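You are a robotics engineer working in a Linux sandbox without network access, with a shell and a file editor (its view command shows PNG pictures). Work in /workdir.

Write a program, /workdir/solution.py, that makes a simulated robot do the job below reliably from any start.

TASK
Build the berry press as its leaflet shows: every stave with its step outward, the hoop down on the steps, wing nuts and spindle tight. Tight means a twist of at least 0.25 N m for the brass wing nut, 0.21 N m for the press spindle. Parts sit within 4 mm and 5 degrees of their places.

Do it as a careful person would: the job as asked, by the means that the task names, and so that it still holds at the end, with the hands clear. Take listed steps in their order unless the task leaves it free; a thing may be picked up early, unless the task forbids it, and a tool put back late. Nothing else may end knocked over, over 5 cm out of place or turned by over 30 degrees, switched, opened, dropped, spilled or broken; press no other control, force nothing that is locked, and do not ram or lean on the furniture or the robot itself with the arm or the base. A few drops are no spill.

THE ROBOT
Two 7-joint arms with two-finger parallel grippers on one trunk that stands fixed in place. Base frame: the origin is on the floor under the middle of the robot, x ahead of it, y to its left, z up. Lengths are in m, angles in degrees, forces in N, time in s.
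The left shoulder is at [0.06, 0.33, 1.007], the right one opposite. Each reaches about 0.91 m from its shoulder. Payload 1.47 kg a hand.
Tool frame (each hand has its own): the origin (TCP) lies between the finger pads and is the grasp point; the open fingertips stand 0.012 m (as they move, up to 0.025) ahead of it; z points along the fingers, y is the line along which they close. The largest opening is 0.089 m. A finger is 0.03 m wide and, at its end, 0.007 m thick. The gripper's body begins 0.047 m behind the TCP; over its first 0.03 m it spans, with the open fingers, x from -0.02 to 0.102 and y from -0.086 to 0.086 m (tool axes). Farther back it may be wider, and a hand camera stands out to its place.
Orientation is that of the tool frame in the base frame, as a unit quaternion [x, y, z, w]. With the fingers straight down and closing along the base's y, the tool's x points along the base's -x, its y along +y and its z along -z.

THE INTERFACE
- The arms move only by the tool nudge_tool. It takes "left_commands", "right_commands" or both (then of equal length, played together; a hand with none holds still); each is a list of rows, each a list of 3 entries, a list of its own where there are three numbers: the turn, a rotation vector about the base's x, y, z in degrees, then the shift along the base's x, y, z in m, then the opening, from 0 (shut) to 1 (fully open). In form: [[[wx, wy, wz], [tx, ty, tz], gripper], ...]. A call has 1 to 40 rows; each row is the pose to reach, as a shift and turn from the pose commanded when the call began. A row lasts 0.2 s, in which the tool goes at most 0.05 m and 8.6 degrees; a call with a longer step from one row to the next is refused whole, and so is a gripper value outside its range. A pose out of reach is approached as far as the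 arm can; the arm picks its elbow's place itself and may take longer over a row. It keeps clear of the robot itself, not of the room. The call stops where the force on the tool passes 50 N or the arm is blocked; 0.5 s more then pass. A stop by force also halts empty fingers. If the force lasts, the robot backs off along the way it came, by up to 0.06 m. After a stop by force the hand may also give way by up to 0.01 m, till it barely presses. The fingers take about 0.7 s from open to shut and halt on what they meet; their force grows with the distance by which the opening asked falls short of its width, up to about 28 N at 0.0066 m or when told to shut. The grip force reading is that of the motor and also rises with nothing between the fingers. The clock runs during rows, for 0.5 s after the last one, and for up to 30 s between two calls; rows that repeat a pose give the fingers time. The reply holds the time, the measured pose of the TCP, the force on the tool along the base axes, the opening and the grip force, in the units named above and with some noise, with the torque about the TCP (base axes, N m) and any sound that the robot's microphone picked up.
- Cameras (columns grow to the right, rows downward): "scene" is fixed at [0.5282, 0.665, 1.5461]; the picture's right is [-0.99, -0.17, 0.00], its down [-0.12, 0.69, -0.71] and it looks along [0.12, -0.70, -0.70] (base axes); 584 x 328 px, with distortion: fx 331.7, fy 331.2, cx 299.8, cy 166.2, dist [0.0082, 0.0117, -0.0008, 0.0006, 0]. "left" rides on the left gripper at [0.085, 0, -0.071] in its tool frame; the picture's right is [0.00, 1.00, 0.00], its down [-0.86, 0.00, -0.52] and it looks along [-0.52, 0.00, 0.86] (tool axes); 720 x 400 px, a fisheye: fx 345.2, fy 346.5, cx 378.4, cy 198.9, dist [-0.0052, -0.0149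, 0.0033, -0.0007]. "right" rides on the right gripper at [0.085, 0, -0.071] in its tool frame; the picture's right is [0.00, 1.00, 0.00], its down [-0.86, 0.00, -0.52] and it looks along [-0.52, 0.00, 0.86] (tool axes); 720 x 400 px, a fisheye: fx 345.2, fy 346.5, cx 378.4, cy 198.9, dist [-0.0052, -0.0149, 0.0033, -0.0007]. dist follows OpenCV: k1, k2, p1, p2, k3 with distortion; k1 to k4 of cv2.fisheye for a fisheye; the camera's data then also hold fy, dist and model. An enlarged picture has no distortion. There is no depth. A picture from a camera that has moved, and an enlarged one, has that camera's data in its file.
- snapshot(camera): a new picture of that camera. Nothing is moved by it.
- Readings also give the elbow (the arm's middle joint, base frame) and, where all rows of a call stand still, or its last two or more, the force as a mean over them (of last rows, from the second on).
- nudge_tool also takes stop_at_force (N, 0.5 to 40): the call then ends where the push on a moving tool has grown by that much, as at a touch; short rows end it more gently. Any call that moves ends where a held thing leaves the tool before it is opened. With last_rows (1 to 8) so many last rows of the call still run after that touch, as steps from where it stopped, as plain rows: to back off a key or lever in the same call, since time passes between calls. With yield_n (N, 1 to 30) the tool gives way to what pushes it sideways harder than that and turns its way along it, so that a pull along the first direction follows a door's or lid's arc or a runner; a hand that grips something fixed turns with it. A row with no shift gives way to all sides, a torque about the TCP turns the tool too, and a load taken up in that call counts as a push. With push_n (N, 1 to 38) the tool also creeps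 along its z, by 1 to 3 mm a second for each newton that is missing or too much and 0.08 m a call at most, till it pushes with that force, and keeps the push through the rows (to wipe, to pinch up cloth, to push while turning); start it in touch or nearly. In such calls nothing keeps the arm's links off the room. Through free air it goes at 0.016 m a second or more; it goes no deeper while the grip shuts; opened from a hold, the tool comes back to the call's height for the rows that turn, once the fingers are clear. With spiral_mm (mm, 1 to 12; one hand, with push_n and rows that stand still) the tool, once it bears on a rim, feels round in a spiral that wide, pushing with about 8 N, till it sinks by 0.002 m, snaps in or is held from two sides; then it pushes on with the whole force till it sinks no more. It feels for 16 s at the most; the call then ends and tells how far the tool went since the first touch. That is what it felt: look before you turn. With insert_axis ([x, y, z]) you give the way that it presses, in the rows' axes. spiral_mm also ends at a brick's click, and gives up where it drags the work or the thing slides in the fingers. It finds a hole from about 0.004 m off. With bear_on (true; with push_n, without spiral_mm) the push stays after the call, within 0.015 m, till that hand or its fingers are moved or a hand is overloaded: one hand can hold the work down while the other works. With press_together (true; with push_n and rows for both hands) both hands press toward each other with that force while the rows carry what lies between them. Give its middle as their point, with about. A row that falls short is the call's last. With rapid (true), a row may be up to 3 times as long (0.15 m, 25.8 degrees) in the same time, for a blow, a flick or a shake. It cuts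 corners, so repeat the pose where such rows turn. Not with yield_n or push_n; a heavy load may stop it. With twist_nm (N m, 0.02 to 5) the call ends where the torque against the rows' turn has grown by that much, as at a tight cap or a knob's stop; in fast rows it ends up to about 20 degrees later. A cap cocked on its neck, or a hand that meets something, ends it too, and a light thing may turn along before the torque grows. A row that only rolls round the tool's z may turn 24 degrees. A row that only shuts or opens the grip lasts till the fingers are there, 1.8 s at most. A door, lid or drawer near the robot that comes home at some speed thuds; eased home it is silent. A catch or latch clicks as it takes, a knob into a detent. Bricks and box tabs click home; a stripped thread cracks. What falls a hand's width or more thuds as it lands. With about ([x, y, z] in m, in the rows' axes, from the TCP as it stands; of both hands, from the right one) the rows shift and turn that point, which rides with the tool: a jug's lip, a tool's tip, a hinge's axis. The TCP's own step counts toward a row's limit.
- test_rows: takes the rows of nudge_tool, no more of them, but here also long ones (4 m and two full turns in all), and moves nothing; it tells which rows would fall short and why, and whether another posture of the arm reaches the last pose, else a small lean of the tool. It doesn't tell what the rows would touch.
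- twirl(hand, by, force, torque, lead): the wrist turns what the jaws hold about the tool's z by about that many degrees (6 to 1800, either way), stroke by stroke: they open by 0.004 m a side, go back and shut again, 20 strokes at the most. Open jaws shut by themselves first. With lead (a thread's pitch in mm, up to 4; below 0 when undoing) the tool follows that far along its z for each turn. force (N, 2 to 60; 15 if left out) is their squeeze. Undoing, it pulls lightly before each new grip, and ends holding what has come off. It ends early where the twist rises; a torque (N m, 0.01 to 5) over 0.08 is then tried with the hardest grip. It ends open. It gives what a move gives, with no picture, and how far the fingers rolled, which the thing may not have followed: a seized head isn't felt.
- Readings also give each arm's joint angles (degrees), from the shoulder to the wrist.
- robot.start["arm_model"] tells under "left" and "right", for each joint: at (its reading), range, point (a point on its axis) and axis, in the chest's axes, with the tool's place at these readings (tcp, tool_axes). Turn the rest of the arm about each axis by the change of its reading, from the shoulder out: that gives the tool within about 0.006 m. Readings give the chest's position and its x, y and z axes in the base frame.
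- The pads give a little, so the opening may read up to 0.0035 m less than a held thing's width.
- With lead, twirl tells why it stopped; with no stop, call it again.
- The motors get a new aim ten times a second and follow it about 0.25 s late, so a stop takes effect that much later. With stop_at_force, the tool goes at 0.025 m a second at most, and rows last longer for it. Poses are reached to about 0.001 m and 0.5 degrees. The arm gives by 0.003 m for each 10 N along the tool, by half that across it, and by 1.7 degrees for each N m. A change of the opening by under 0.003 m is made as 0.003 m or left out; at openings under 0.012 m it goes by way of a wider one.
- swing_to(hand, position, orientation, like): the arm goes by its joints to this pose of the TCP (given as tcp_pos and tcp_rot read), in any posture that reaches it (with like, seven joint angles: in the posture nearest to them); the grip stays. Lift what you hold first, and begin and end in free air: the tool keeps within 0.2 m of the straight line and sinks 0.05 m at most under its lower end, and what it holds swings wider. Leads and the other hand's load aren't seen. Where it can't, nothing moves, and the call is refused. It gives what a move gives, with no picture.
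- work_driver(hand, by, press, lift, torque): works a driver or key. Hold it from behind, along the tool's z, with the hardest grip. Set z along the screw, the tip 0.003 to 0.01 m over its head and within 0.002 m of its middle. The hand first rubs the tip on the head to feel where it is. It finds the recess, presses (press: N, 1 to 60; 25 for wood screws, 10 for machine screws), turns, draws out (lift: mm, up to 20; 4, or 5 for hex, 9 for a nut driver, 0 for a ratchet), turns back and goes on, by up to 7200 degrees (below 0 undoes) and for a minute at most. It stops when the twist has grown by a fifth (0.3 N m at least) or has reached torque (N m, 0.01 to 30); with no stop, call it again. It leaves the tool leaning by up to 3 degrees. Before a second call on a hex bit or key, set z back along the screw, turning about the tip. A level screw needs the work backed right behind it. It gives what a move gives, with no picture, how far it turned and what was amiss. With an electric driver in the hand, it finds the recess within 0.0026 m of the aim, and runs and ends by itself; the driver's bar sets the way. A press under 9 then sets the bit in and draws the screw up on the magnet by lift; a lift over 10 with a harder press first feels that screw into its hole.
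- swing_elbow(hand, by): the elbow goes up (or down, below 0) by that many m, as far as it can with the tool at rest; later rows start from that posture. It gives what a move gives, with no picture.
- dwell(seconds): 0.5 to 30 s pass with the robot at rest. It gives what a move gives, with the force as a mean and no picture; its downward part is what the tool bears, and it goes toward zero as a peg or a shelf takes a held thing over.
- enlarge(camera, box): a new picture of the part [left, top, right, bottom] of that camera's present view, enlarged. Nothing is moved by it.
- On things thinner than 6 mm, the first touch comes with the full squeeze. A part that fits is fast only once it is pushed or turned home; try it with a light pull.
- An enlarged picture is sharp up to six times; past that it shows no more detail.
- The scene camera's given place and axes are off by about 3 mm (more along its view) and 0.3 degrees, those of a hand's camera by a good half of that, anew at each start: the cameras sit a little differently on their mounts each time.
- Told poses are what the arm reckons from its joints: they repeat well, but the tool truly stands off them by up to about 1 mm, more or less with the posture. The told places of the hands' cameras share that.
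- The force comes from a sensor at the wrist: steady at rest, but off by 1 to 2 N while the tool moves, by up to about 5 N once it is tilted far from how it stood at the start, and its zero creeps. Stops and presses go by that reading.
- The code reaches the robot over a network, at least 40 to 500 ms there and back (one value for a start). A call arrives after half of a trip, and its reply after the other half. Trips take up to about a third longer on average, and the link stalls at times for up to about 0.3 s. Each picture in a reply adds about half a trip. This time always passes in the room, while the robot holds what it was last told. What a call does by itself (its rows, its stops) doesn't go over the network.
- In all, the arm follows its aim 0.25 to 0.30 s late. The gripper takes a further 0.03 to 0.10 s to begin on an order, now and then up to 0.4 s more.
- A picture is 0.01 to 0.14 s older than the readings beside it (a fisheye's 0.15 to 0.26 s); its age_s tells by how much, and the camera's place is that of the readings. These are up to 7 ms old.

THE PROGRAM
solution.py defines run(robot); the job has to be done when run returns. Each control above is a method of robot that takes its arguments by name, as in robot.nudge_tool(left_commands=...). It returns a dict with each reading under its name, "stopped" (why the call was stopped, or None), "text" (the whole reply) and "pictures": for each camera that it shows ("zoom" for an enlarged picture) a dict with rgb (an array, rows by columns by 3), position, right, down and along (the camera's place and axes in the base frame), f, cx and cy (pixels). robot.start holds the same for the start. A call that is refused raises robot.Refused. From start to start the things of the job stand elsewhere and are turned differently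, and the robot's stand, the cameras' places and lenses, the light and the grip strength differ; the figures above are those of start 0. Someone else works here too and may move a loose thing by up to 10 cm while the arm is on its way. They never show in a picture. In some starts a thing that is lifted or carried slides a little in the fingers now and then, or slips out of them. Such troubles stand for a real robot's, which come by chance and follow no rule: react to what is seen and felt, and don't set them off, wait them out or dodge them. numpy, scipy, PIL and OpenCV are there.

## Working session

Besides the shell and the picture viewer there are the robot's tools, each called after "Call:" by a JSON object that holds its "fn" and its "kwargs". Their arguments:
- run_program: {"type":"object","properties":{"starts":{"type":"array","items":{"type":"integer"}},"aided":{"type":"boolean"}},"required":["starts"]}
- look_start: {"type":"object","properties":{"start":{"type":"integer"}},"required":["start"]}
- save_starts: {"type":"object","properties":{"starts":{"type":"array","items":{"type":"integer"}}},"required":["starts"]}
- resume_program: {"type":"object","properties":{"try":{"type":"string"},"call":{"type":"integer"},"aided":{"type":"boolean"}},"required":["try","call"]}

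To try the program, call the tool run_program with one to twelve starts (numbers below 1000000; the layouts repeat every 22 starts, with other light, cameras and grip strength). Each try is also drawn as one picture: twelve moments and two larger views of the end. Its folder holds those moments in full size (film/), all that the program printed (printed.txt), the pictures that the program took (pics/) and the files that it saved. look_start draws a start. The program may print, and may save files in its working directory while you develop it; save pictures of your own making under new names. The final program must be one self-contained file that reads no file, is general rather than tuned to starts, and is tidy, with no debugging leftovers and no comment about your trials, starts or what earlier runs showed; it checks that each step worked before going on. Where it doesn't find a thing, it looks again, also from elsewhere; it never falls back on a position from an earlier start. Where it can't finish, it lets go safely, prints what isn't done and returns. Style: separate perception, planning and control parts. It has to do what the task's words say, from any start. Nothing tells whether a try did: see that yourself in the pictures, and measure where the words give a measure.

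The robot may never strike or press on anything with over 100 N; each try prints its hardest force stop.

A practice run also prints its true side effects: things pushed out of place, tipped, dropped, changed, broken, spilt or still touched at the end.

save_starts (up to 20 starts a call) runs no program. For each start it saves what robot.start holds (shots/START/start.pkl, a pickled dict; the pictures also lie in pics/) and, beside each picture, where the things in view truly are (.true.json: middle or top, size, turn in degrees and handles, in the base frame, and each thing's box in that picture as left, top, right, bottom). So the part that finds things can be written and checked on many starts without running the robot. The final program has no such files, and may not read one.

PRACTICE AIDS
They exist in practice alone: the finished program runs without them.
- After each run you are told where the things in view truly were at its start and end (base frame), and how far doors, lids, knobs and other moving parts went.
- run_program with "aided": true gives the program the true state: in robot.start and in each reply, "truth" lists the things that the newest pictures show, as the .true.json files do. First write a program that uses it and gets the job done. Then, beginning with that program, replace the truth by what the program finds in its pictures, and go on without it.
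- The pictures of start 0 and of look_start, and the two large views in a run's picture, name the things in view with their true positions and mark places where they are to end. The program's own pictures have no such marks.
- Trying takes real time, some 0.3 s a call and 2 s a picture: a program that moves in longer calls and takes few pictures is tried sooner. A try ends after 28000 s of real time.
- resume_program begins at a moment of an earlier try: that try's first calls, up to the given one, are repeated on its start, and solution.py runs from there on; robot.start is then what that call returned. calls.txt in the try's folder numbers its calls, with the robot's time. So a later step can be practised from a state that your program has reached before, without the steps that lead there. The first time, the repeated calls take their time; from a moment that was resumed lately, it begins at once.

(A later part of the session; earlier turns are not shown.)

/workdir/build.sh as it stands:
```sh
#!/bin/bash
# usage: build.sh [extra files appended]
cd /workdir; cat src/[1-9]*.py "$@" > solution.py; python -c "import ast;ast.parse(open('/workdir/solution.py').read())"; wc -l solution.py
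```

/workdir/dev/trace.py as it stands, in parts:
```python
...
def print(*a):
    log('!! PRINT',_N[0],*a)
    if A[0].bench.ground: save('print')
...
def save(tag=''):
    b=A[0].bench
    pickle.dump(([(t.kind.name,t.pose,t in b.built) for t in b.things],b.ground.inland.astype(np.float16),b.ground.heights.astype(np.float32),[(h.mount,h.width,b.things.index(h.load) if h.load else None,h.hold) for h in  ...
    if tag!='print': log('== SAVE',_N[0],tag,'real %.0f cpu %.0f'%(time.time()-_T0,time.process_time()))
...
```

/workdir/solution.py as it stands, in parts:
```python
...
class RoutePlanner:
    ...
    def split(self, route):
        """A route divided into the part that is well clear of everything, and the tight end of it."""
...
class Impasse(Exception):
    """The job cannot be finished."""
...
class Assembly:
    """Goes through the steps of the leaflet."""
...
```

View /workdir/runs/049_start522/film.png

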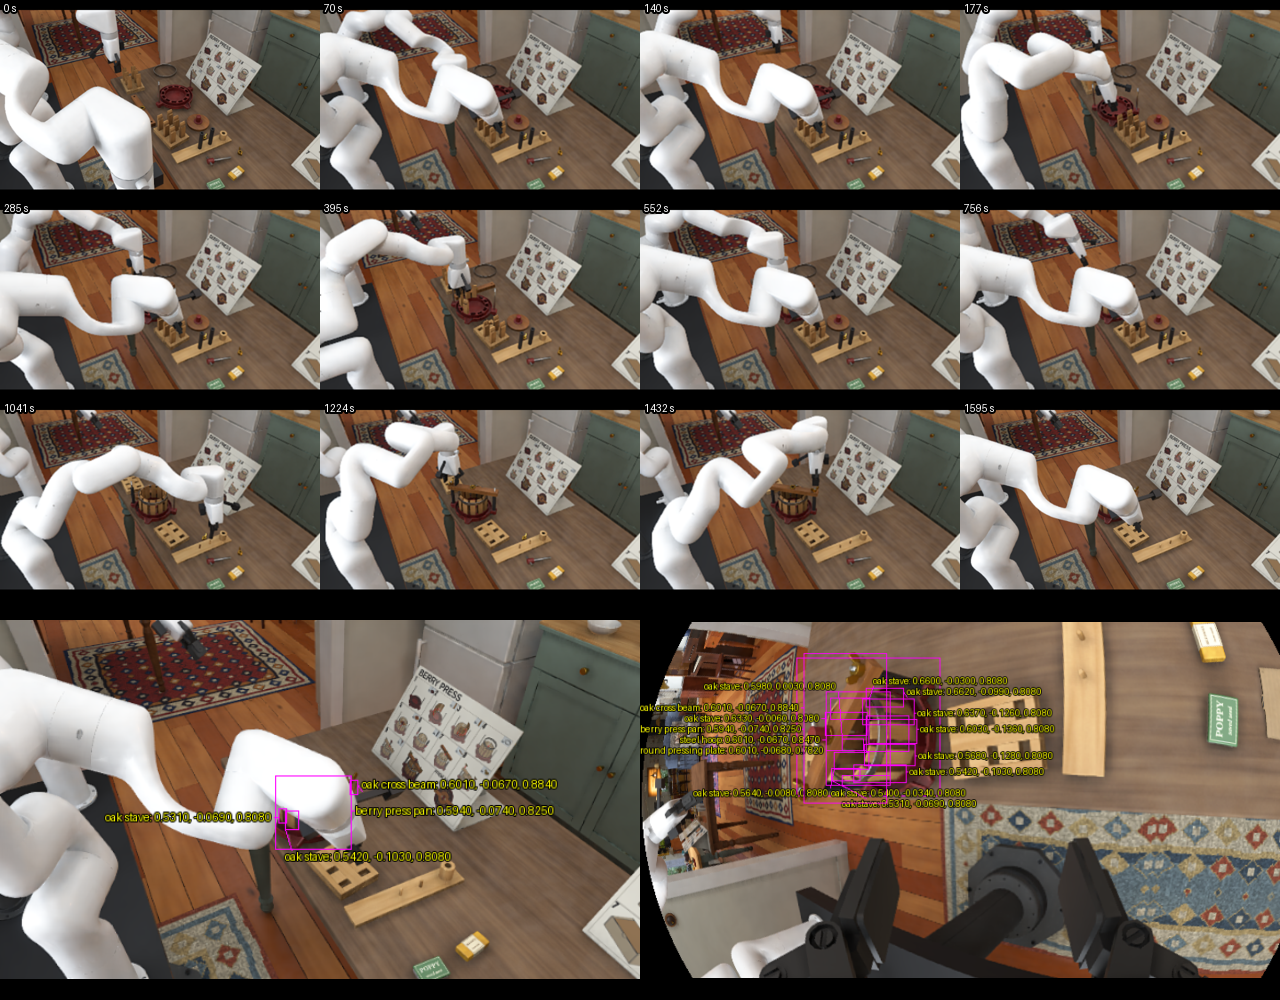

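```bash
cd /workdir && cat > tmp/mont.py <<'E'
import sys,glob,os
from PIL import Image, ImageDraw
r=sys.argv[1]; lo,hi=int(sys.argv[2]),int(sys.argv[3]); S=380; C=5
pics=[p for p in sorted(glob.glob(r+'/pics/*_zoom.png'),key=lambda p:int(os.path.basename(p).split('_')[0])) if lo<=int(os.path.basename(p).split('_')[0])<=hi]
im=Image.new('RGB',(S*C,S*((len(pics)+C-1)//C)))
for k,p in enumerate(pics):
    t=Image.open(p).convert('RGB').resize((S,S),Image.LANCZOS)
    ImageDraw.Draw(t).text((4,4),os.path.basename(p),fill='yellow')
    im.paste(t,(S*(k%C),S*(k//C)))
im.save('tmp/m.png')
E
python tmp/mont.py runs/049_start522 186 299; sed -n 150,260p runs/049_start522/calls.txt | awk '{printf "%s:%s:%s  ", $1,$2,substr($4,1,3)}'; echo; grep -n "def feel" -A62 solution.py
```

```text
150:399.8:nud  151:403.0:nud  152:403.0:enl  153:403.2:enl  154:409.2:nud  155:415.5:nud  156:418.1:nud  157:418.2:enl  158:419.3:nud  159:422.8:nud  160:424.2:nud  161:426.0:nud  162:429.5:nud  163:433.9:nud  164:434.0:enl  165:434.1:enl  166:437.4:nud  167:440.4:nud  168:458.2:nud  169:458.2:enl  170:458.4:enl  171:460.4:nud  172:463.6:nud  173:463.6:enl  174:463.9:enl  175:467.4:nud  176:468.9:swi  177:470.2:swi  178:471.7:swi  179:473.2:swi  180:474.8:swi  181:476.9:swi  182:479.9:nud  183:486.2:nud  184:486.3:enl  185:487.4:nud  186:490.9:nud  187:492.1:nud  188:493.9:nud  189:498.6:nud  190:502.8:nud  191:502.9:enl  192:503.1:enl  193:504.4:nud  194:507.1:nud  195:522.0:nud  196:523.0:nud  197:524.1:nud  198:541.0:nud  199:542.0:nud  200:543.1:nud  201:545.1:nud  202:547.4:nud  203:551.9:nud  204:551.9:enl  205:552.0:enl  206:553.4:nud  207:556.0:nud  208:573.2:nud  209:574.9:nud  210:577.2:nud  211:581.4:nud  212:581.5:enl  213:581.6:enl  214:586.6:nud  215:589.1:nud  216:602.2:nud  217:603.2:nud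  218:604.3:nud  219:612.4:nud  220:612.4:enl  221:612.6:enl  222:616.7:nud  223:619.1:nud  224:623.3:nud  225:623.4:enl  226:623.5:enl  227:632.9:nud  228:633.0:enl  229:634.1:nud  230:636.3:nud  231:637.6:nud  232:640.8:nud  233:645.7:nud  234:645.8:enl  235:648.5:nud  236:648.6:enl  237:655.5:nud  238:655.6:enl  239:656.7:nud  240:660.1:nud  241:661.4:nud  242:663.2:nud  243:669.6:nud  244:673.8:nud  245:673.9:enl  246:674.0:enl  247:677.2:nud  248:679.9:nud  249:692.9:nud  250:693.9:nud  251:695.0:nud  252:708.4:nud  253:709.4:nud  254:710.6:nud  255:710.7:enl  256:710.8:enl  257:714.4:nud  258:717.6:nud  259:717.7:enl  260:717.8:enl  
1777:    def feel(self, target, force, beyond=0.0):
1778-        """Comes slowly down on a pose, and `beyond` it, till it touches; returns how high above the pose the tool stands."""
1779-        self.move_over(target)
1780-        self.move(lifted(target, -beyond), step=0.004, stop_at_force=force)
1781-        return (self.pose - target)[2, 3]
1782-
1783-    def grip(self, width):
1784-        """Sets the opening; returns what it then reads."""
1785-        self.width = width
1786-        self.play([self.aim] * 2)
1787-        return self.opening
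1788-
1789-    def release(self, opening, retreat):
1790-        """Lets go and backs off; where a finger catches, it goes back and tries with less of an opening."""
1791-        start, held, self.load = self.aim, min(opening, self.opening), None
1792-        for width in (opening, (opening + held) / 2):
1793-            if self.grip(width) > width + 1.5 * MM and width < opening:
1794-                break
1795-            if not self.move(self.arm.leaned_into_reach(start @ retreat, 0.06), step=0.005, stop_at_force=10):
1796-                return
1797-            self.move(start, step=0.005)
1798-        self.grip(opening)
1799-        raise Setback("the fingers did not come clear")
1800-
1801-    def work_in(self, height, beyond):
1802-        """Feels round for the hole under the load and follows it down; returns whether the tool got down to a height."""
1803-        for _ in range(2):
1804-            start = self.pose
1805-            sank = self.play([self.aim] * 3, push_n=8, spiral_mm=4, insert_axis=[0, 0, -1]) or apart(start, self.pose) > 0.04
1806-            above = self.pose[2, 3] - height
1807-            if above < 3.5 * MM or sank and self.feel(lifted(self.pose, -above), 5, beyond) < 3.5 * MM:
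1808-                return True
1809-            if not sank:
1810-                break
1811-        return False
1812-
1813-    def drag(self, poses):
1814-        """Takes a heavy load along the table in stages, after each of which the hand stops lifting or pressing it."""
1815-        borne, sag = self.reading("ft_force")[2], 0.0
1816-        for stage in filter(len, np.split(np.array(poses), [1, 2, 3, 5, 9, 15, 23])):
1817-            sag += 0.6 * MM * (self.reading("ft_force")[2] - borne)
1818-            if self.move(*(lifted(pose, sag) for pose in stage), step=0.005):
1819-                break
1820-            sag = 0.0
1821-        self.play([self.aim] * 6, yield_n=2)
1822-
1823-    def roll(self, angle, step=23, rise=0.0, **options):
1824-        parts = np.linspace(0, angle, int(abs(angle) / step) + 2)[0 if rise else 1:]
1825-        return self.play([lifted(self.aim, rise) @ turn(Z * part) for part in parts], **options)
1826-
1827-    def screw(self, thread, lowest):
1828-        """Runs down the screw that stands between the open fingers, a turn at a time; returns whether it came tight.
1829-
1830-        The fingers follow it down to the height `lowest`, and end open.
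1831-        """
1832-        opening, place = self.width, self.aim[:3, 3].copy()
1833-        for _ in range(round((place[2] - lowest) / thread.pitch) + 6):
1834-            self.roll(-180 * max(0, (self.wind + self.WIND_LIMIT + 22) // 180), rise=4 * MM)
1835-            self.aim = self.pose
1836-            self.move(frame(place, self.pose[:3, 1], -Z))
1837-            if self.grip(0) < 15 * MM:
1838-                self.grip(opening)
1839-                break
```

View /workdir/tmp/m.png

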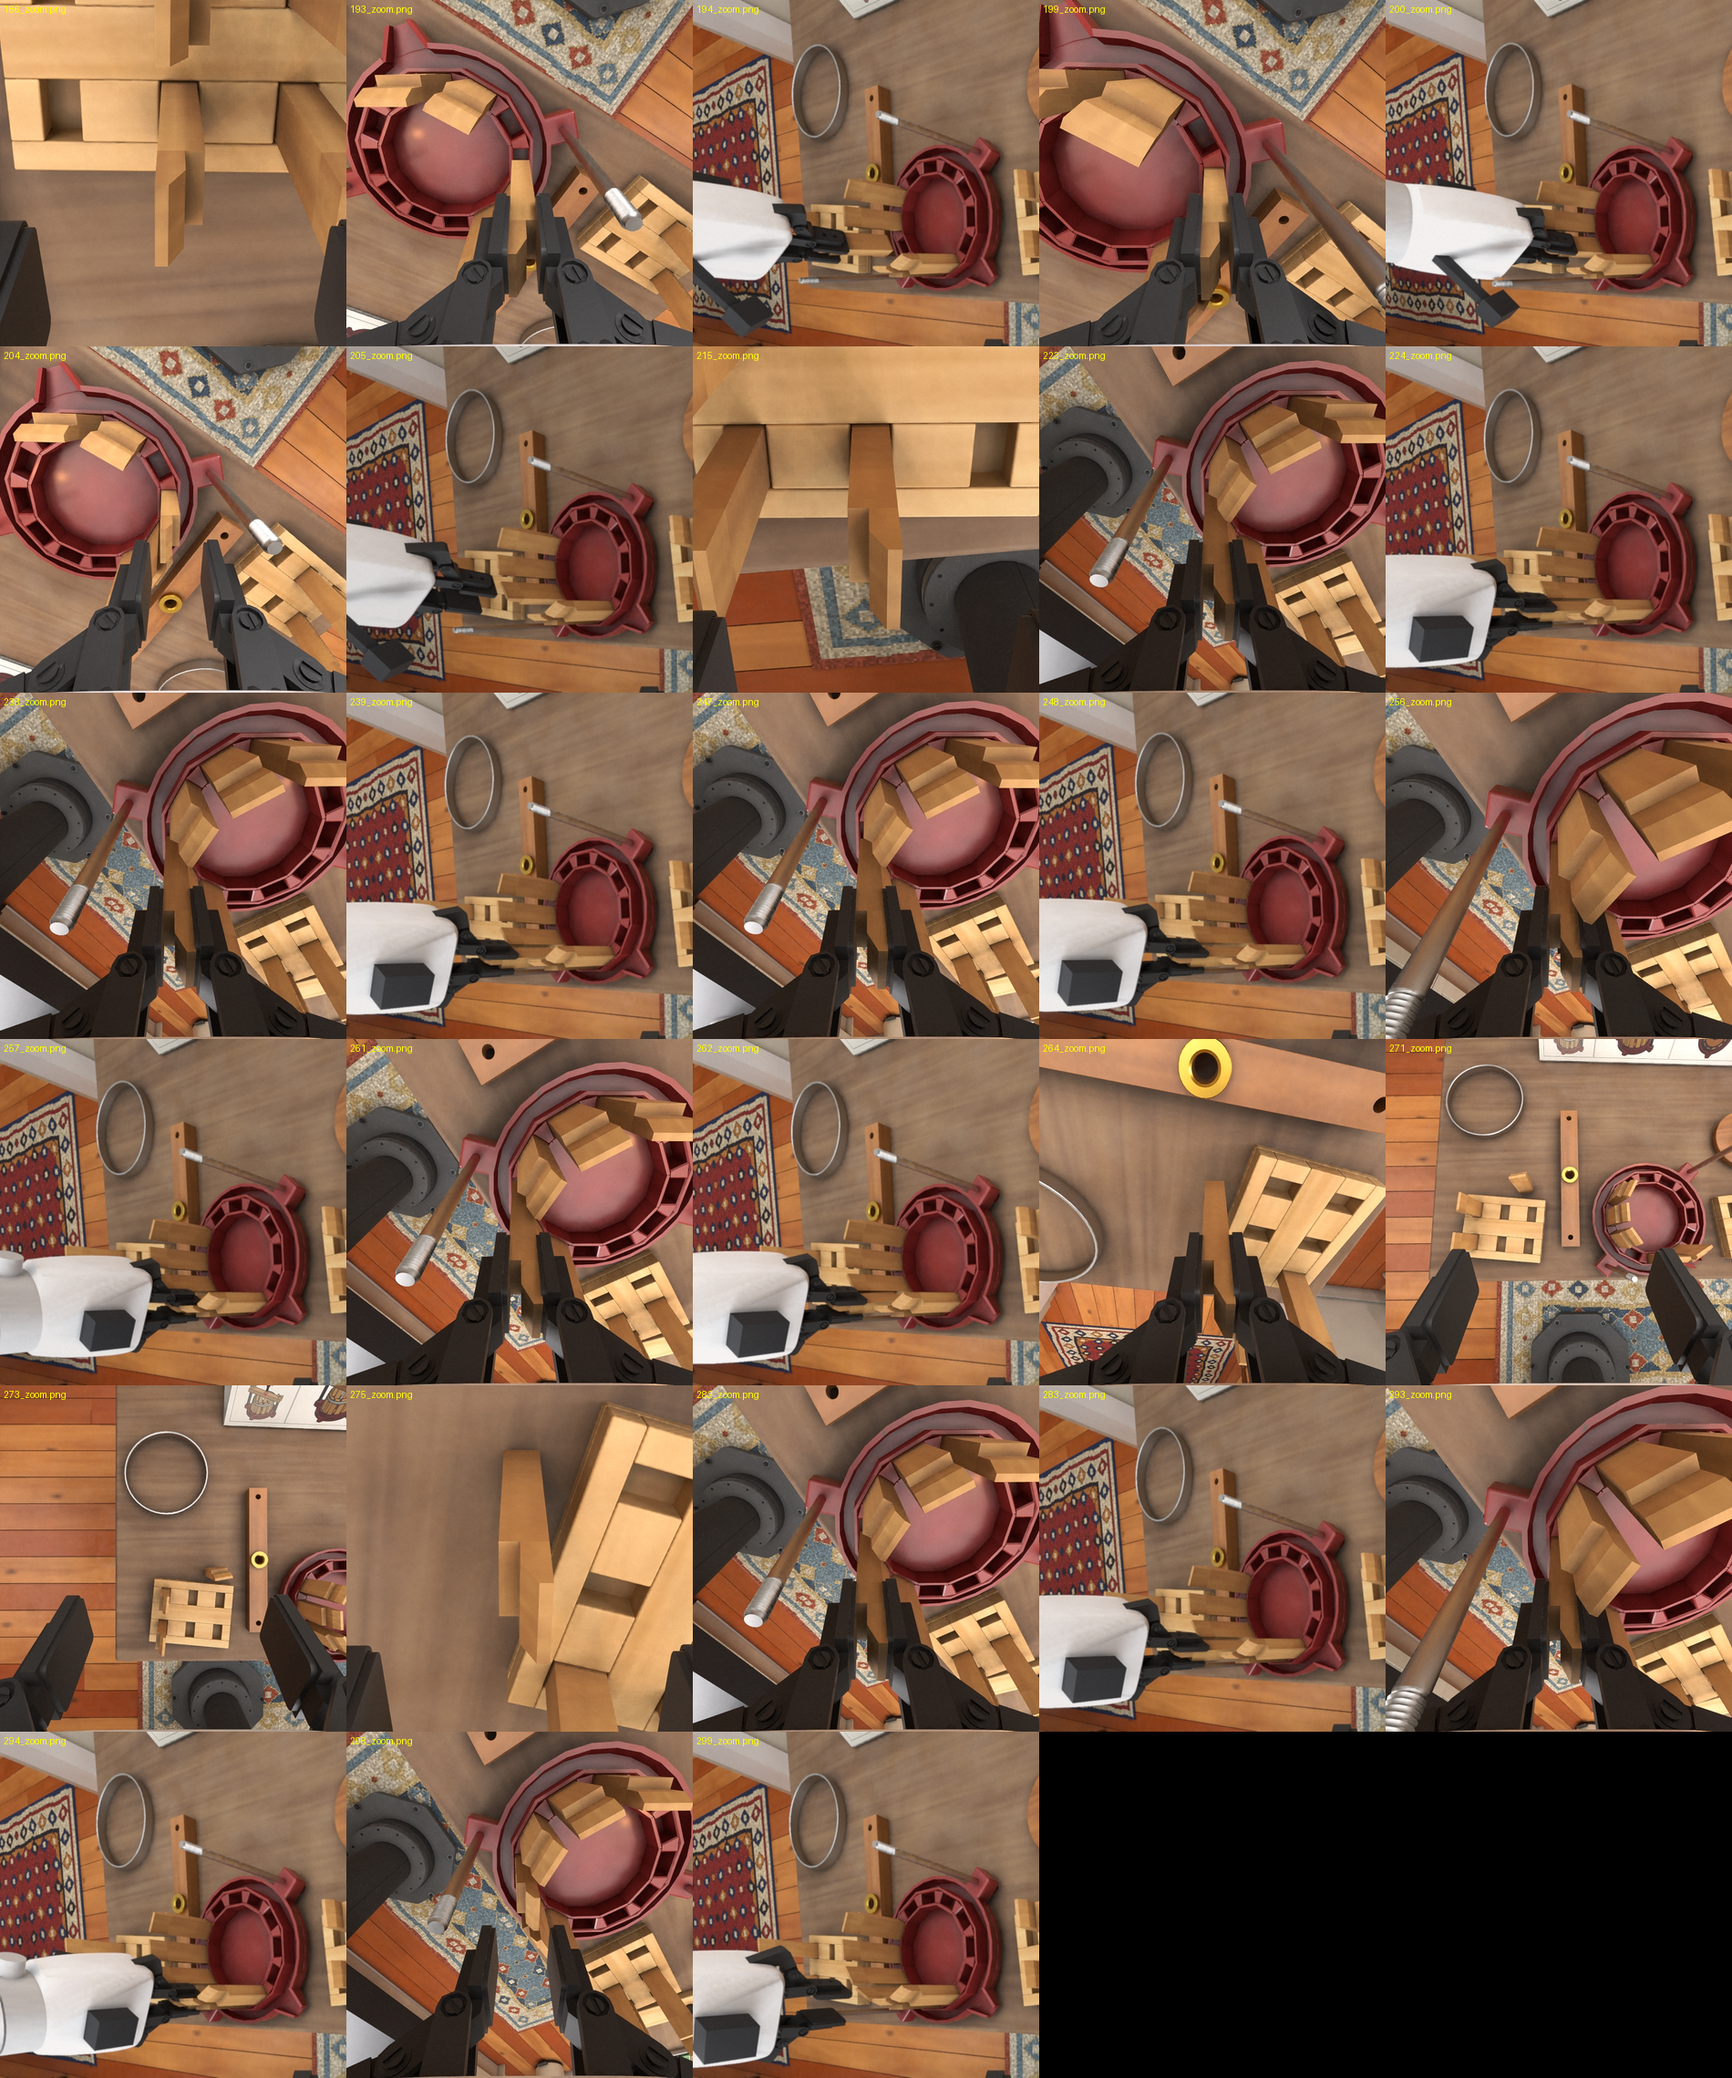

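```bash
cd /workdir && cp solution.py tmp/solution_049.py && cat > tmp/spirals.py <<'E'
import glob,sys
for r in sorted(sum((glob.glob(f'runs/{p}*') for p in sys.argv[1:]),[])):
    L=[l.split() for l in open(r+'/calls.txt') if l[0].isdigit()]
    out=[]
    for k in range(4,len(L)):
        dt=float(L[k][1])-float(L[k-1][1])
        if dt>7.5 and L[k][3]=='nudge_tool' and L[k-1][3]=='nudge_tool' and L[k-2][3]=='nudge_tool' and float(L[k-1][1])-float(L[k-2][1])<3.6 and (L[k-3][3]=='enlarge' and L[k-4][3]=='enlarge'): out.append(f'{L[k][0]}({dt:.0f})')
    sw=[L[k][0] for k in range(1,len(L)) if L[k][3]=='swing_to' and L[k-1][3]!='swing_to']
    print(r,int(r.split('start')[1])%22,' '.join(out),'| swings',' '.join(sw))
E
python tmp/spirals.py 045 046 047 048 049; cat > dev/six.py <<'E'

_install=Assembly.install
def install(self,seat):
    if len(self.seats)<=15: raise Impasse('enough')
    return _install(self,seat)
Assembly.install=install
E
./build.sh dev/trace.py dev/six.py; sed -n 1660,1777p tmp/solution_049.py
```

```text
runs/045_start440 0 204(15) | swings 369 475
runs/045_start441 1  | swings 569
runs/045_start442 2 187(9) | swings 217
runs/045_start443 3 152(14) 207(16) | swings 345 368
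runs/045_start448 8 156(19) 193(17) | swings 297
runs/045_start452 12 186(11) | swings 280
runs/045_start453 13 162(9) 199(11) | swings 225
runs/045_start454 14 186(16) | swings 281
runs/045_start456 16 388(18) | swings 226
runs/046_start444 4 191(11) 227(18) | swings 
runs/046_start445 5 183(14) | swings 202 220
runs/046_start446 6  | swings 224 459
runs/046_start447 7 184(10) | swings 212 285 370 566
runs/046_start449 9  | swings 493
runs/046_start450 10  | swings 364
runs/046_start451 11 202(9) | swings 283 431 529
runs/046_start455 15 205(13) | swings 
runs/046_start457 17 153(19) 190(12) | swings 200 293
runs/047_start446 6 116(19) 170(8) 226(12) | swings 306
runs/047_start458 18 242(16) | swings 
runs/047_start459 19 166(14) 351(20) | swings 
runs/047_start460 20 219(10) | swings 280 304
runs/047_start461 21 239(18) | swings 
runs/047_start462 0 156(13) 335(18) | swings 459
runs/047_start463 1 130(18) 165(15) | swings 552 652
runs/047_start468 6 205(10) | swings 282
runs/047_start471 9 155(17) | swings 
runs/048_start475 13 218(14) | swings 
runs/048_start476 14 152(17) | swings 422
runs/048_start477 15 152(15) | swings 
runs/048_start478 16 196(17) 204(17) 212(12) 220(10) 301(10) | swings 144
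runs/048_start479 17 204(12) | swings 265 351
runs/048_start486 2 216(12) | swings 293
runs/048_start487 3 152(12) 188(8) | swings 347
runs/048_start492 8 202(11) | swings 260
runs/048_start494 10 134(19) 169(10) | swings 
runs/049_start510 4 201(10) | swings 
runs/049_start511 5 204(17) | swings 271 298
runs/049_start513 7 105(19) 208(10) | swings 269 560
runs/049_start517 11 140(18) 177(12) 209(15) 266(10) | swings 339 396 547
runs/049_start518 12 203(11) | swings 290
runs/049_start522 16 168(18) 195(15) 208(17) 216(13) 249(13) | swings 176 539
runs/049_start529 1 152(16) | swings 578
runs/049_start537 9 153(17) 225(9) 263(18) | swings 205
runs/049_start549 21 136(18) | swings 348
2522 solution.py
    leans = [Z * 0, *(bearing(angle) * lean for angle in range(0, 360, 45) for lean in (12, 24, 36, 48))]
    stances = [(norm(lean) / 600 + cost, lean, yaw) for lean in leans for yaw, cost in ((90, 0), (-90, 0), (0, 0.03), (180, 0.03))]
    for (_, arm, push), (_, lean, yaw) in sorted(itertools.product(pushes, stances), key=lambda pair: pair[0][0] + pair[1][0]):
        stroke = plan_stroke(relief, arm, part, push, turn(lean) @ tool_pose(Z * 0, heading(push) + yaw))
        if stroke:
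            return arm, *stroke
    return None


# ======================================================================================================================
# Control
# ======================================================================================================================

FULL_OPENING = 88.8 * MM
CAMERA = frame([0.085, 0, -0.071], [-0.856, 0, -0.517], [-0.517, 0, 0.856])


class Setback(Exception):
    """A step did not work out. `places` are where a load that was lost on its way may have fallen."""

    def __init__(self, reason, places=()):
        super().__init__(reason)
        self.places = places


class Hand:
    """One arm with its gripper and camera. `load` is the thing it holds, `hold` that thing's pose in the tool frame."""

    WIND_LIMIT = 175

    def __init__(self, robot, side, readings):
        self.robot, self.side, self.readings = robot, side, readings
        self.arm = Arm(side, readings["chest position"])
        self.lens = robot.start["pictures"][side]
        self.mount = np.eye(4)
        self.width = FULL_OPENING
        self.load = self.hold = self.grasp = None
        self.aim = self.pose

    def reading(self, name):
        return np.array(self.readings[f"{self.side}_{name}"])

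    @property
    def pose(self):
        return shift(self.reading("tcp_pos")) @ turn(Rotation.from_quat(self.reading("tcp_rot")).as_rotvec(degrees=True))

    @property
    def opening(self):
        return float(self.reading("opening"))

    @property
    def wind(self):
        """How far the last joint stands turned in the sense of tightening."""
        return -self.arm.sign * self.reading("joint angles")[6]

    @property
    def tangled(self):
        """Whether the shoulder, the elbow or the wrist has flipped over."""
        first, _, third, elbow, twist, _, _ = self.reading("joint angles")
        return max(abs(first), abs(third), abs(twist)) > 130 or elbow < Arm.STRAIGHT + 3

    @property
    def gripper(self):
        return Thing(None, self.pose, gripper_shape(int(np.clip(round(self.opening / MM), 1, 89))))

    @property
    def points(self):
        """Points on the gripper and its load, in the tool frame."""
        own = hand_points(*sorted(round(width, 3) for width in (self.opening, self.opening if self.load else self.width)))
        return np.vstack([own, load_points(self.load.shape, self.hold)]) if self.load else own

    def call(self, control, **arguments):
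        try:
            reply = getattr(self.robot, control)(**arguments)
        except self.robot.Refused as refusal:
            raise Setback(f"the robot refused a move: {refusal}") from refusal
        self.readings.update(reply)
        if self.load:
            self.load.pose = self.pose @ self.hold
        return reply

    def play(self, poses, **options):
        """Goes through the poses, a row for each; returns why the call was stopped, if it was."""
        start, grip = self.pose, float(np.clip(self.width / FULL_OPENING, 0, 1))
        rows = [[rotation_between(self.aim, pose).tolist(), (pose - self.aim)[:3, 3].tolist(), grip] for pose in poses]
        stopped = self.call("nudge_tool", **{f"{self.side}_commands": rows}, **options)["stopped"]
        miss = (self.pose - poses[-1])[:3, 3]
        if stopped or options.keys() & {"yield_n", "push_n"} or norm(miss) > 2 * MM or norm(rotation_between(self.pose, poses[-1])) > 1.5:
            self.aim = self.pose
        else:
            self.aim = shift(miss * 0.4 * (not options and apart(self.aim, poses[-1]) > 0.02)) @ poses[-1]
        if self.load and self.opening < 1.5 * MM:
            name, self.load = self.load.kind.name, None
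            raise Setback(f"the {name} slipped out of the fingers", [start[:3, 3], self.pose[:3, 3]])
        return stopped

    def move(self, *targets, step=0.045, **options):
        """Goes straight from target to target and comes to rest; returns why it stopped short, if it did."""
        if not self.arm.reaches(targets[-1]):
            raise Setback("the arm does not reach that far")
        poses = [pose for pair in zip([self.aim, *targets], targets) for pose in interpolate(*pair, step)]
        count = next((k for k, pose in enumerate(poses[:38]) if norm(rotation_between(self.aim, pose)) > 170), 38)
        if count >= len(poses):
            return self.play(poses + poses[-1:], **options)
        stopped = self.play(poses[:count] + poses[count - 1:count], **options)
        if stopped or apart(self.pose, poses[count - 1]) > 0.02:
            return stopped or "it fell short"
        return self.move(*poses[count:], step=step, **options)

    def move_over(self, target):
        """Goes straight over a pose at its present height; where it does not reach that high, it feels its way lower."""
        level = lifted(target, max(0, (self.aim - target)[2, 3]))
        if self.arm.reaches(level):
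            self.move(level)
        else:
            self.move(next(filter(self.arm.reaches, interpolate(level, target, 0.01)), target), step=0.004, stop_at_force=5)

    def feel(self, target, force, beyond=0.0):
```

Call:
{"fn": "run_program", "kwargs": {"starts": [522,478,517,510], "aided": true}}

```text
start 522: the program ran to its end; ended at 405 s after 167 calls; force stops 0; side effects: none; picture: runs/050_start522/film.png
truly, at the start (base frame, m): berry press pan middle [0.752, -0.051, 0.825], turned 8.0 degrees; oak stave middle [0.562, 0.239, 0.8], turned -5.0 degrees; oak stave middle [0.558, 0.192, 0.8], turned -5.0 degrees; oak stave middle [0.553, 0.144, 0.8], turned -5.0 degrees; oak stave middle [0.618, 0.234, 0.8], turned -5.0 degrees; oak stave middle [0.614, 0.186, 0.8], turned -5.0 degrees; oak stave middle [0.609, 0.139, 0.8], turned -5.0 degrees; oak stave middle [0.558, -0.226, 0.8], turned -174.0 degrees; oak stave middle [0.563, -0.274, 0.8], turned -174.0 degrees; oak stave middle [0.569, -0.321, 0.8], turned -174.0 degrees; oak stave middle [0.613, -0.22, 0.8], turned -174.0 degrees; oak stave middle [0.619, -0.268, 0.8], turned -174.0 degrees; oak stave middle [0.624, -0.315, 0.8], turned -174.0 degrees; steel hoop middle [0.838, 0.233, 0.748], turned 173.0 degrees; round pressing plate middle [0.751, -0.266, 0.766], turned -84.0 degrees; oak cross beam middle [0.544, -0.047, 0.754], turned -91.0 degrees
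truly, at the end (base frame, m): berry press pan middle [0.596, -0.061, 0.825], turned -46.0 degrees; oak stave middle [0.562, 0.239, 0.8], turned -5.0 degrees; oak stave middle [0.558, 0.192, 0.8], turned -5.0 degrees; oak stave middle [0.604, 0.015, 0.809], turned -1.0 degrees; oak stave middle [0.618, 0.234, 0.8], turned -5.0 degrees; oak stave middle [0.569, 0.006, 0.809], turned 29.0 degrees; oak stave middle [0.639, 0.005, 0.809], turned -31.0 degrees; oak stave middle [0.534, -0.054, 0.809], turned 90.0 degrees; oak stave middle [0.563, -0.274, 0.8], turned -174.0 degrees; oak stave middle [0.569, -0.322, 0.8], turned -174.0 degrees; oak stave middle [0.543, -0.089, 0.809], turned 119.0 degrees; oak stave middle [0.619, -0.268, 0.8], turned -174.0 degrees; oak stave middle [0.624, -0.315, 0.8], turned -174.0 degrees; steel hoop middle [0.838, 0.233, 0.748], turned 173.0 degrees; round pressing plate middle [0.751, -0.266, 0.766], turned -84.0 degrees; oak cross beam middle [0.721, 0.15, 0.754], turned -80.0 degrees

start 478: the program ran to its end; ended at 411 s after 183 calls; force stops 0; side effects: none; picture: runs/050_start478/film.png
truly, at the start (base frame, m): berry press pan middle [0.752, -0.051, 0.825], turned 8.0 degrees; oak stave middle [0.562, 0.239, 0.8], turned -5.0 degrees; oak stave middle [0.558, 0.192, 0.8], turned -5.0 degrees; oak stave middle [0.553, 0.144, 0.8], turned -5.0 degrees; oak stave middle [0.618, 0.234, 0.8], turned -5.0 degrees; oak stave middle [0.614, 0.186, 0.8], turned -5.0 degrees; oak stave middle [0.609, 0.139, 0.8], turned -5.0 degrees; oak stave middle [0.558, -0.226, 0.8], turned -174.0 degrees; oak stave middle [0.563, -0.274, 0.8], turned -174.0 degrees; oak stave middle [0.569, -0.321, 0.8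], turned -174.0 degrees; oak stave middle [0.613, -0.22, 0.8], turned -174.0 degrees; oak stave middle [0.619, -0.268, 0.8], turned -174.0 degrees; oak stave middle [0.624, -0.315, 0.8], turned -174.0 degrees; steel hoop middle [0.838, 0.233, 0.748], turned 173.0 degrees; round pressing plate middle [0.751, -0.266, 0.766], turned -84.0 degrees; oak cross beam middle [0.544, -0.047, 0.754], turned -91.0 degrees
truly, at the end (base frame, m): berry press pan middle [0.59, -0.084, 0.825], turned -45.0 degrees; oak stave middle [0.562, 0.239, 0.8], turned -5.0 degrees; oak stave middle [0.558, 0.192, 0.8], turned -5.0 degrees; oak stave middle [0.597, -0.008, 0.809], turned 0.0 degrees; oak stave middle [0.618, 0.234, 0.8], turned -5.0 degrees; oak stave middle [0.562, -0.018, 0.809], turned 30.0 degrees; oak stave middle [0.631, -0.018, 0.809], turned -30.0 degrees; oak stave middle [0.527, -0.078, 0.809], turned 90.0 degrees; oak stave middle [0.563, -0.274, 0.8], turned -174.0 degrees; oak stave middle [0.569, -0.321, 0.8], turned -174.0 degrees; oak stave middle [0.537, -0.112, 0.809], turned 120.0 degrees; oak stave middle [0.619, -0.268, 0.8], turned -174.0 degrees; oak stave middle [0.624, -0.315, 0.8], turned -174.0 degrees; steel hoop middle [0.838, 0.233, 0.748], turned 173.0 degrees; round pressing plate middle [0.751, -0.266, 0.766], turned -84.0 degrees; oak cross beam middle [0.681, 0.07, 0.754], turned 0.0 degrees

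start 517: the program ran to its end; ended at 430 s after 161 calls; force stops 0; side effects: none; picture: runs/050_start517/film.png
truly, at the start (base frame, m): berry press pan middle [0.751, 0.102, 0.825], turned -91.0 degrees; oak stave middle [0.561, 0.401, 0.8], turned -12.0 degrees; oak stave middle [0.551, 0.354, 0.8], turned -12.0 degrees; oak stave middle [0.541, 0.307, 0.8], turned -12.0 degrees; oak stave middle [0.616, 0.39, 0.8], turned -12.0 degrees; oak stave middle [0.606, 0.343, 0.8], turned -12.0 degrees; oak stave middle [0.596, 0.296, 0.8], turned -12.0 degrees; oak stave middle [0.549, -0.088, 0.8], turned 173.0 degrees; oak stave middle [0.543, -0.136, 0.8], turned 173.0 degrees; oak stave middle [0.537, -0.183, 0.8], turned 173.0 degrees; oak stave middle [0.604, -0.095, 0.8], turned 173.0 degrees; oak stave middle [0.598, -0.143, 0.8], turned 173.0 degrees; oak stave middle [0.592, -0.19, 0.8], turned 173.0 degrees; steel hoop middle [0.783, 0.356, 0.748], turned 61.0 degrees; round pressing plate middle [0.729, -0.157, 0.766], turned -7.0 degrees; oak cross beam middle [0.568, 0.085, 0.754], turned -85.0 degrees
truly, at the end (base frame, m): berry press pan middle [0.593, 0.04, 0.825], turned -55.0 degrees; oak stave middle [0.561, 0.401, 0.8], turned -12.0 degrees; oak stave middle [0.532, 0.058, 0.809], turned 80.0 degrees; oak stave middle [0.613, 0.113, 0.809], turned -10.0 degrees; oak stave middle [0.616, 0.39, 0.8], turned -12.0 degrees; oak stave middle [0.577, 0.111, 0.809], turned 20.0 degrees; oak stave middle [0.645, 0.099, 0.809], turned -40.0 degrees; oak stave middle [0.549, -0.088, 0.8], turned 173.0 degrees; oak stave middle [0.543, -0.136, 0.8], turned 173.0 degrees; oak stave middle [0.537, -0.183, 0.8], turned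 173.0 degrees; oak stave middle [0.535, 0.022, 0.809], turned 109.0 degrees; oak stave middle [0.598, -0.143, 0.8], turned 173.0 degrees; oak stave middle [0.592, -0.19, 0.8], turned 173.0 degrees; steel hoop middle [0.783, 0.356, 0.748], turned 61.0 degrees; round pressing plate middle [0.729, -0.157, 0.766], turned -7.0 degrees; oak cross beam middle [0.64, 0.21, 0.754], turned -20.0 degrees

start 510: the program ran to its end; ended at 334 s after 139 calls; force stops 0; side effects: none; picture: runs/050_start510/film.png
truly, at the start (base frame, m): berry press pan middle [0.709, 0.093, 0.825], turned -90.0 degrees; oak stave middle [0.588, 0.417, 0.8], turned -11.0 degrees; oak stave middle [0.579, 0.369, 0.8], turned -11.0 degrees; oak stave middle [0.57, 0.322, 0.8], turned -11.0 degrees; oak stave middle [0.643, 0.406, 0.8], turned -11.0 degrees; oak stave middle [0.634, 0.359, 0.8], turned -11.0 degrees; oak stave middle [0.625, 0.312, 0.8], turned -11.0 degrees; oak stave middle [0.586, -0.082, 0.8], turned 178.0 degrees; oak stave middle [0.585, -0.13, 0.8], turned 178.0 degrees; oak stave middle [0.583, -0.178, 0.8], turned 178.0 degrees; oak stave middle [0.642, -0.084, 0.8], turned 178.0 degrees; oak stave middle [0.641, -0.132, 0.8], turned 178.0 degrees; oak stave middle [0.639, -0.18, 0.8], turned 178.0 degrees; steel hoop middle [0.781, 0.331, 0.748], turned -105.0 degrees; round pressing plate middle [0.788, -0.137, 0.766], turned 91.0 degrees; oak cross beam middle [0.545, 0.117, 0.754], turned -95.0 degrees
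truly, at the end (base frame, m): berry press pan middle [0.598, 0.062, 0.825], turned -62.0 degrees; oak stave middle [0.588, 0.417, 0.8], turned -11.0 degrees; oak stave middle [0.56, 0.118, 0.809], turned 43.0 degrees; oak stave middle [0.627, 0.132, 0.809], turned -17.0 degrees; oak stave middle [0.643, 0.406, 0.8], turned -11.0 degrees; oak stave middle [0.591, 0.134, 0.809], turned 13.0 degrees; oak stave middle [0.658, 0.113, 0.809], turned -48.0 degrees; oak stave middle [0.539, 0.051, 0.809], turned 103.0 degrees; oak stave middle [0.585, -0.13, 0.8], turned 178.0 degrees; oak stave middle [0.583, -0.178, 0.8], turned 178.0 degrees; oak stave middle [0.642, -0.084, 0.8], turned 178.0 degrees; oak stave middle [0.641, -0.132, 0.8], turned 178.0 degrees; oak stave middle [0.639, -0.18, 0.8], turned 178.0 degrees; steel hoop middle [0.781, 0.331, 0.748], turned -105.0 degrees; round pressing plate middle [0.788, -0.137, 0.766], turned 91.0 degrees; oak cross beam middle [0.7, 0.21, 0.754], turned 0.0 degrees
```

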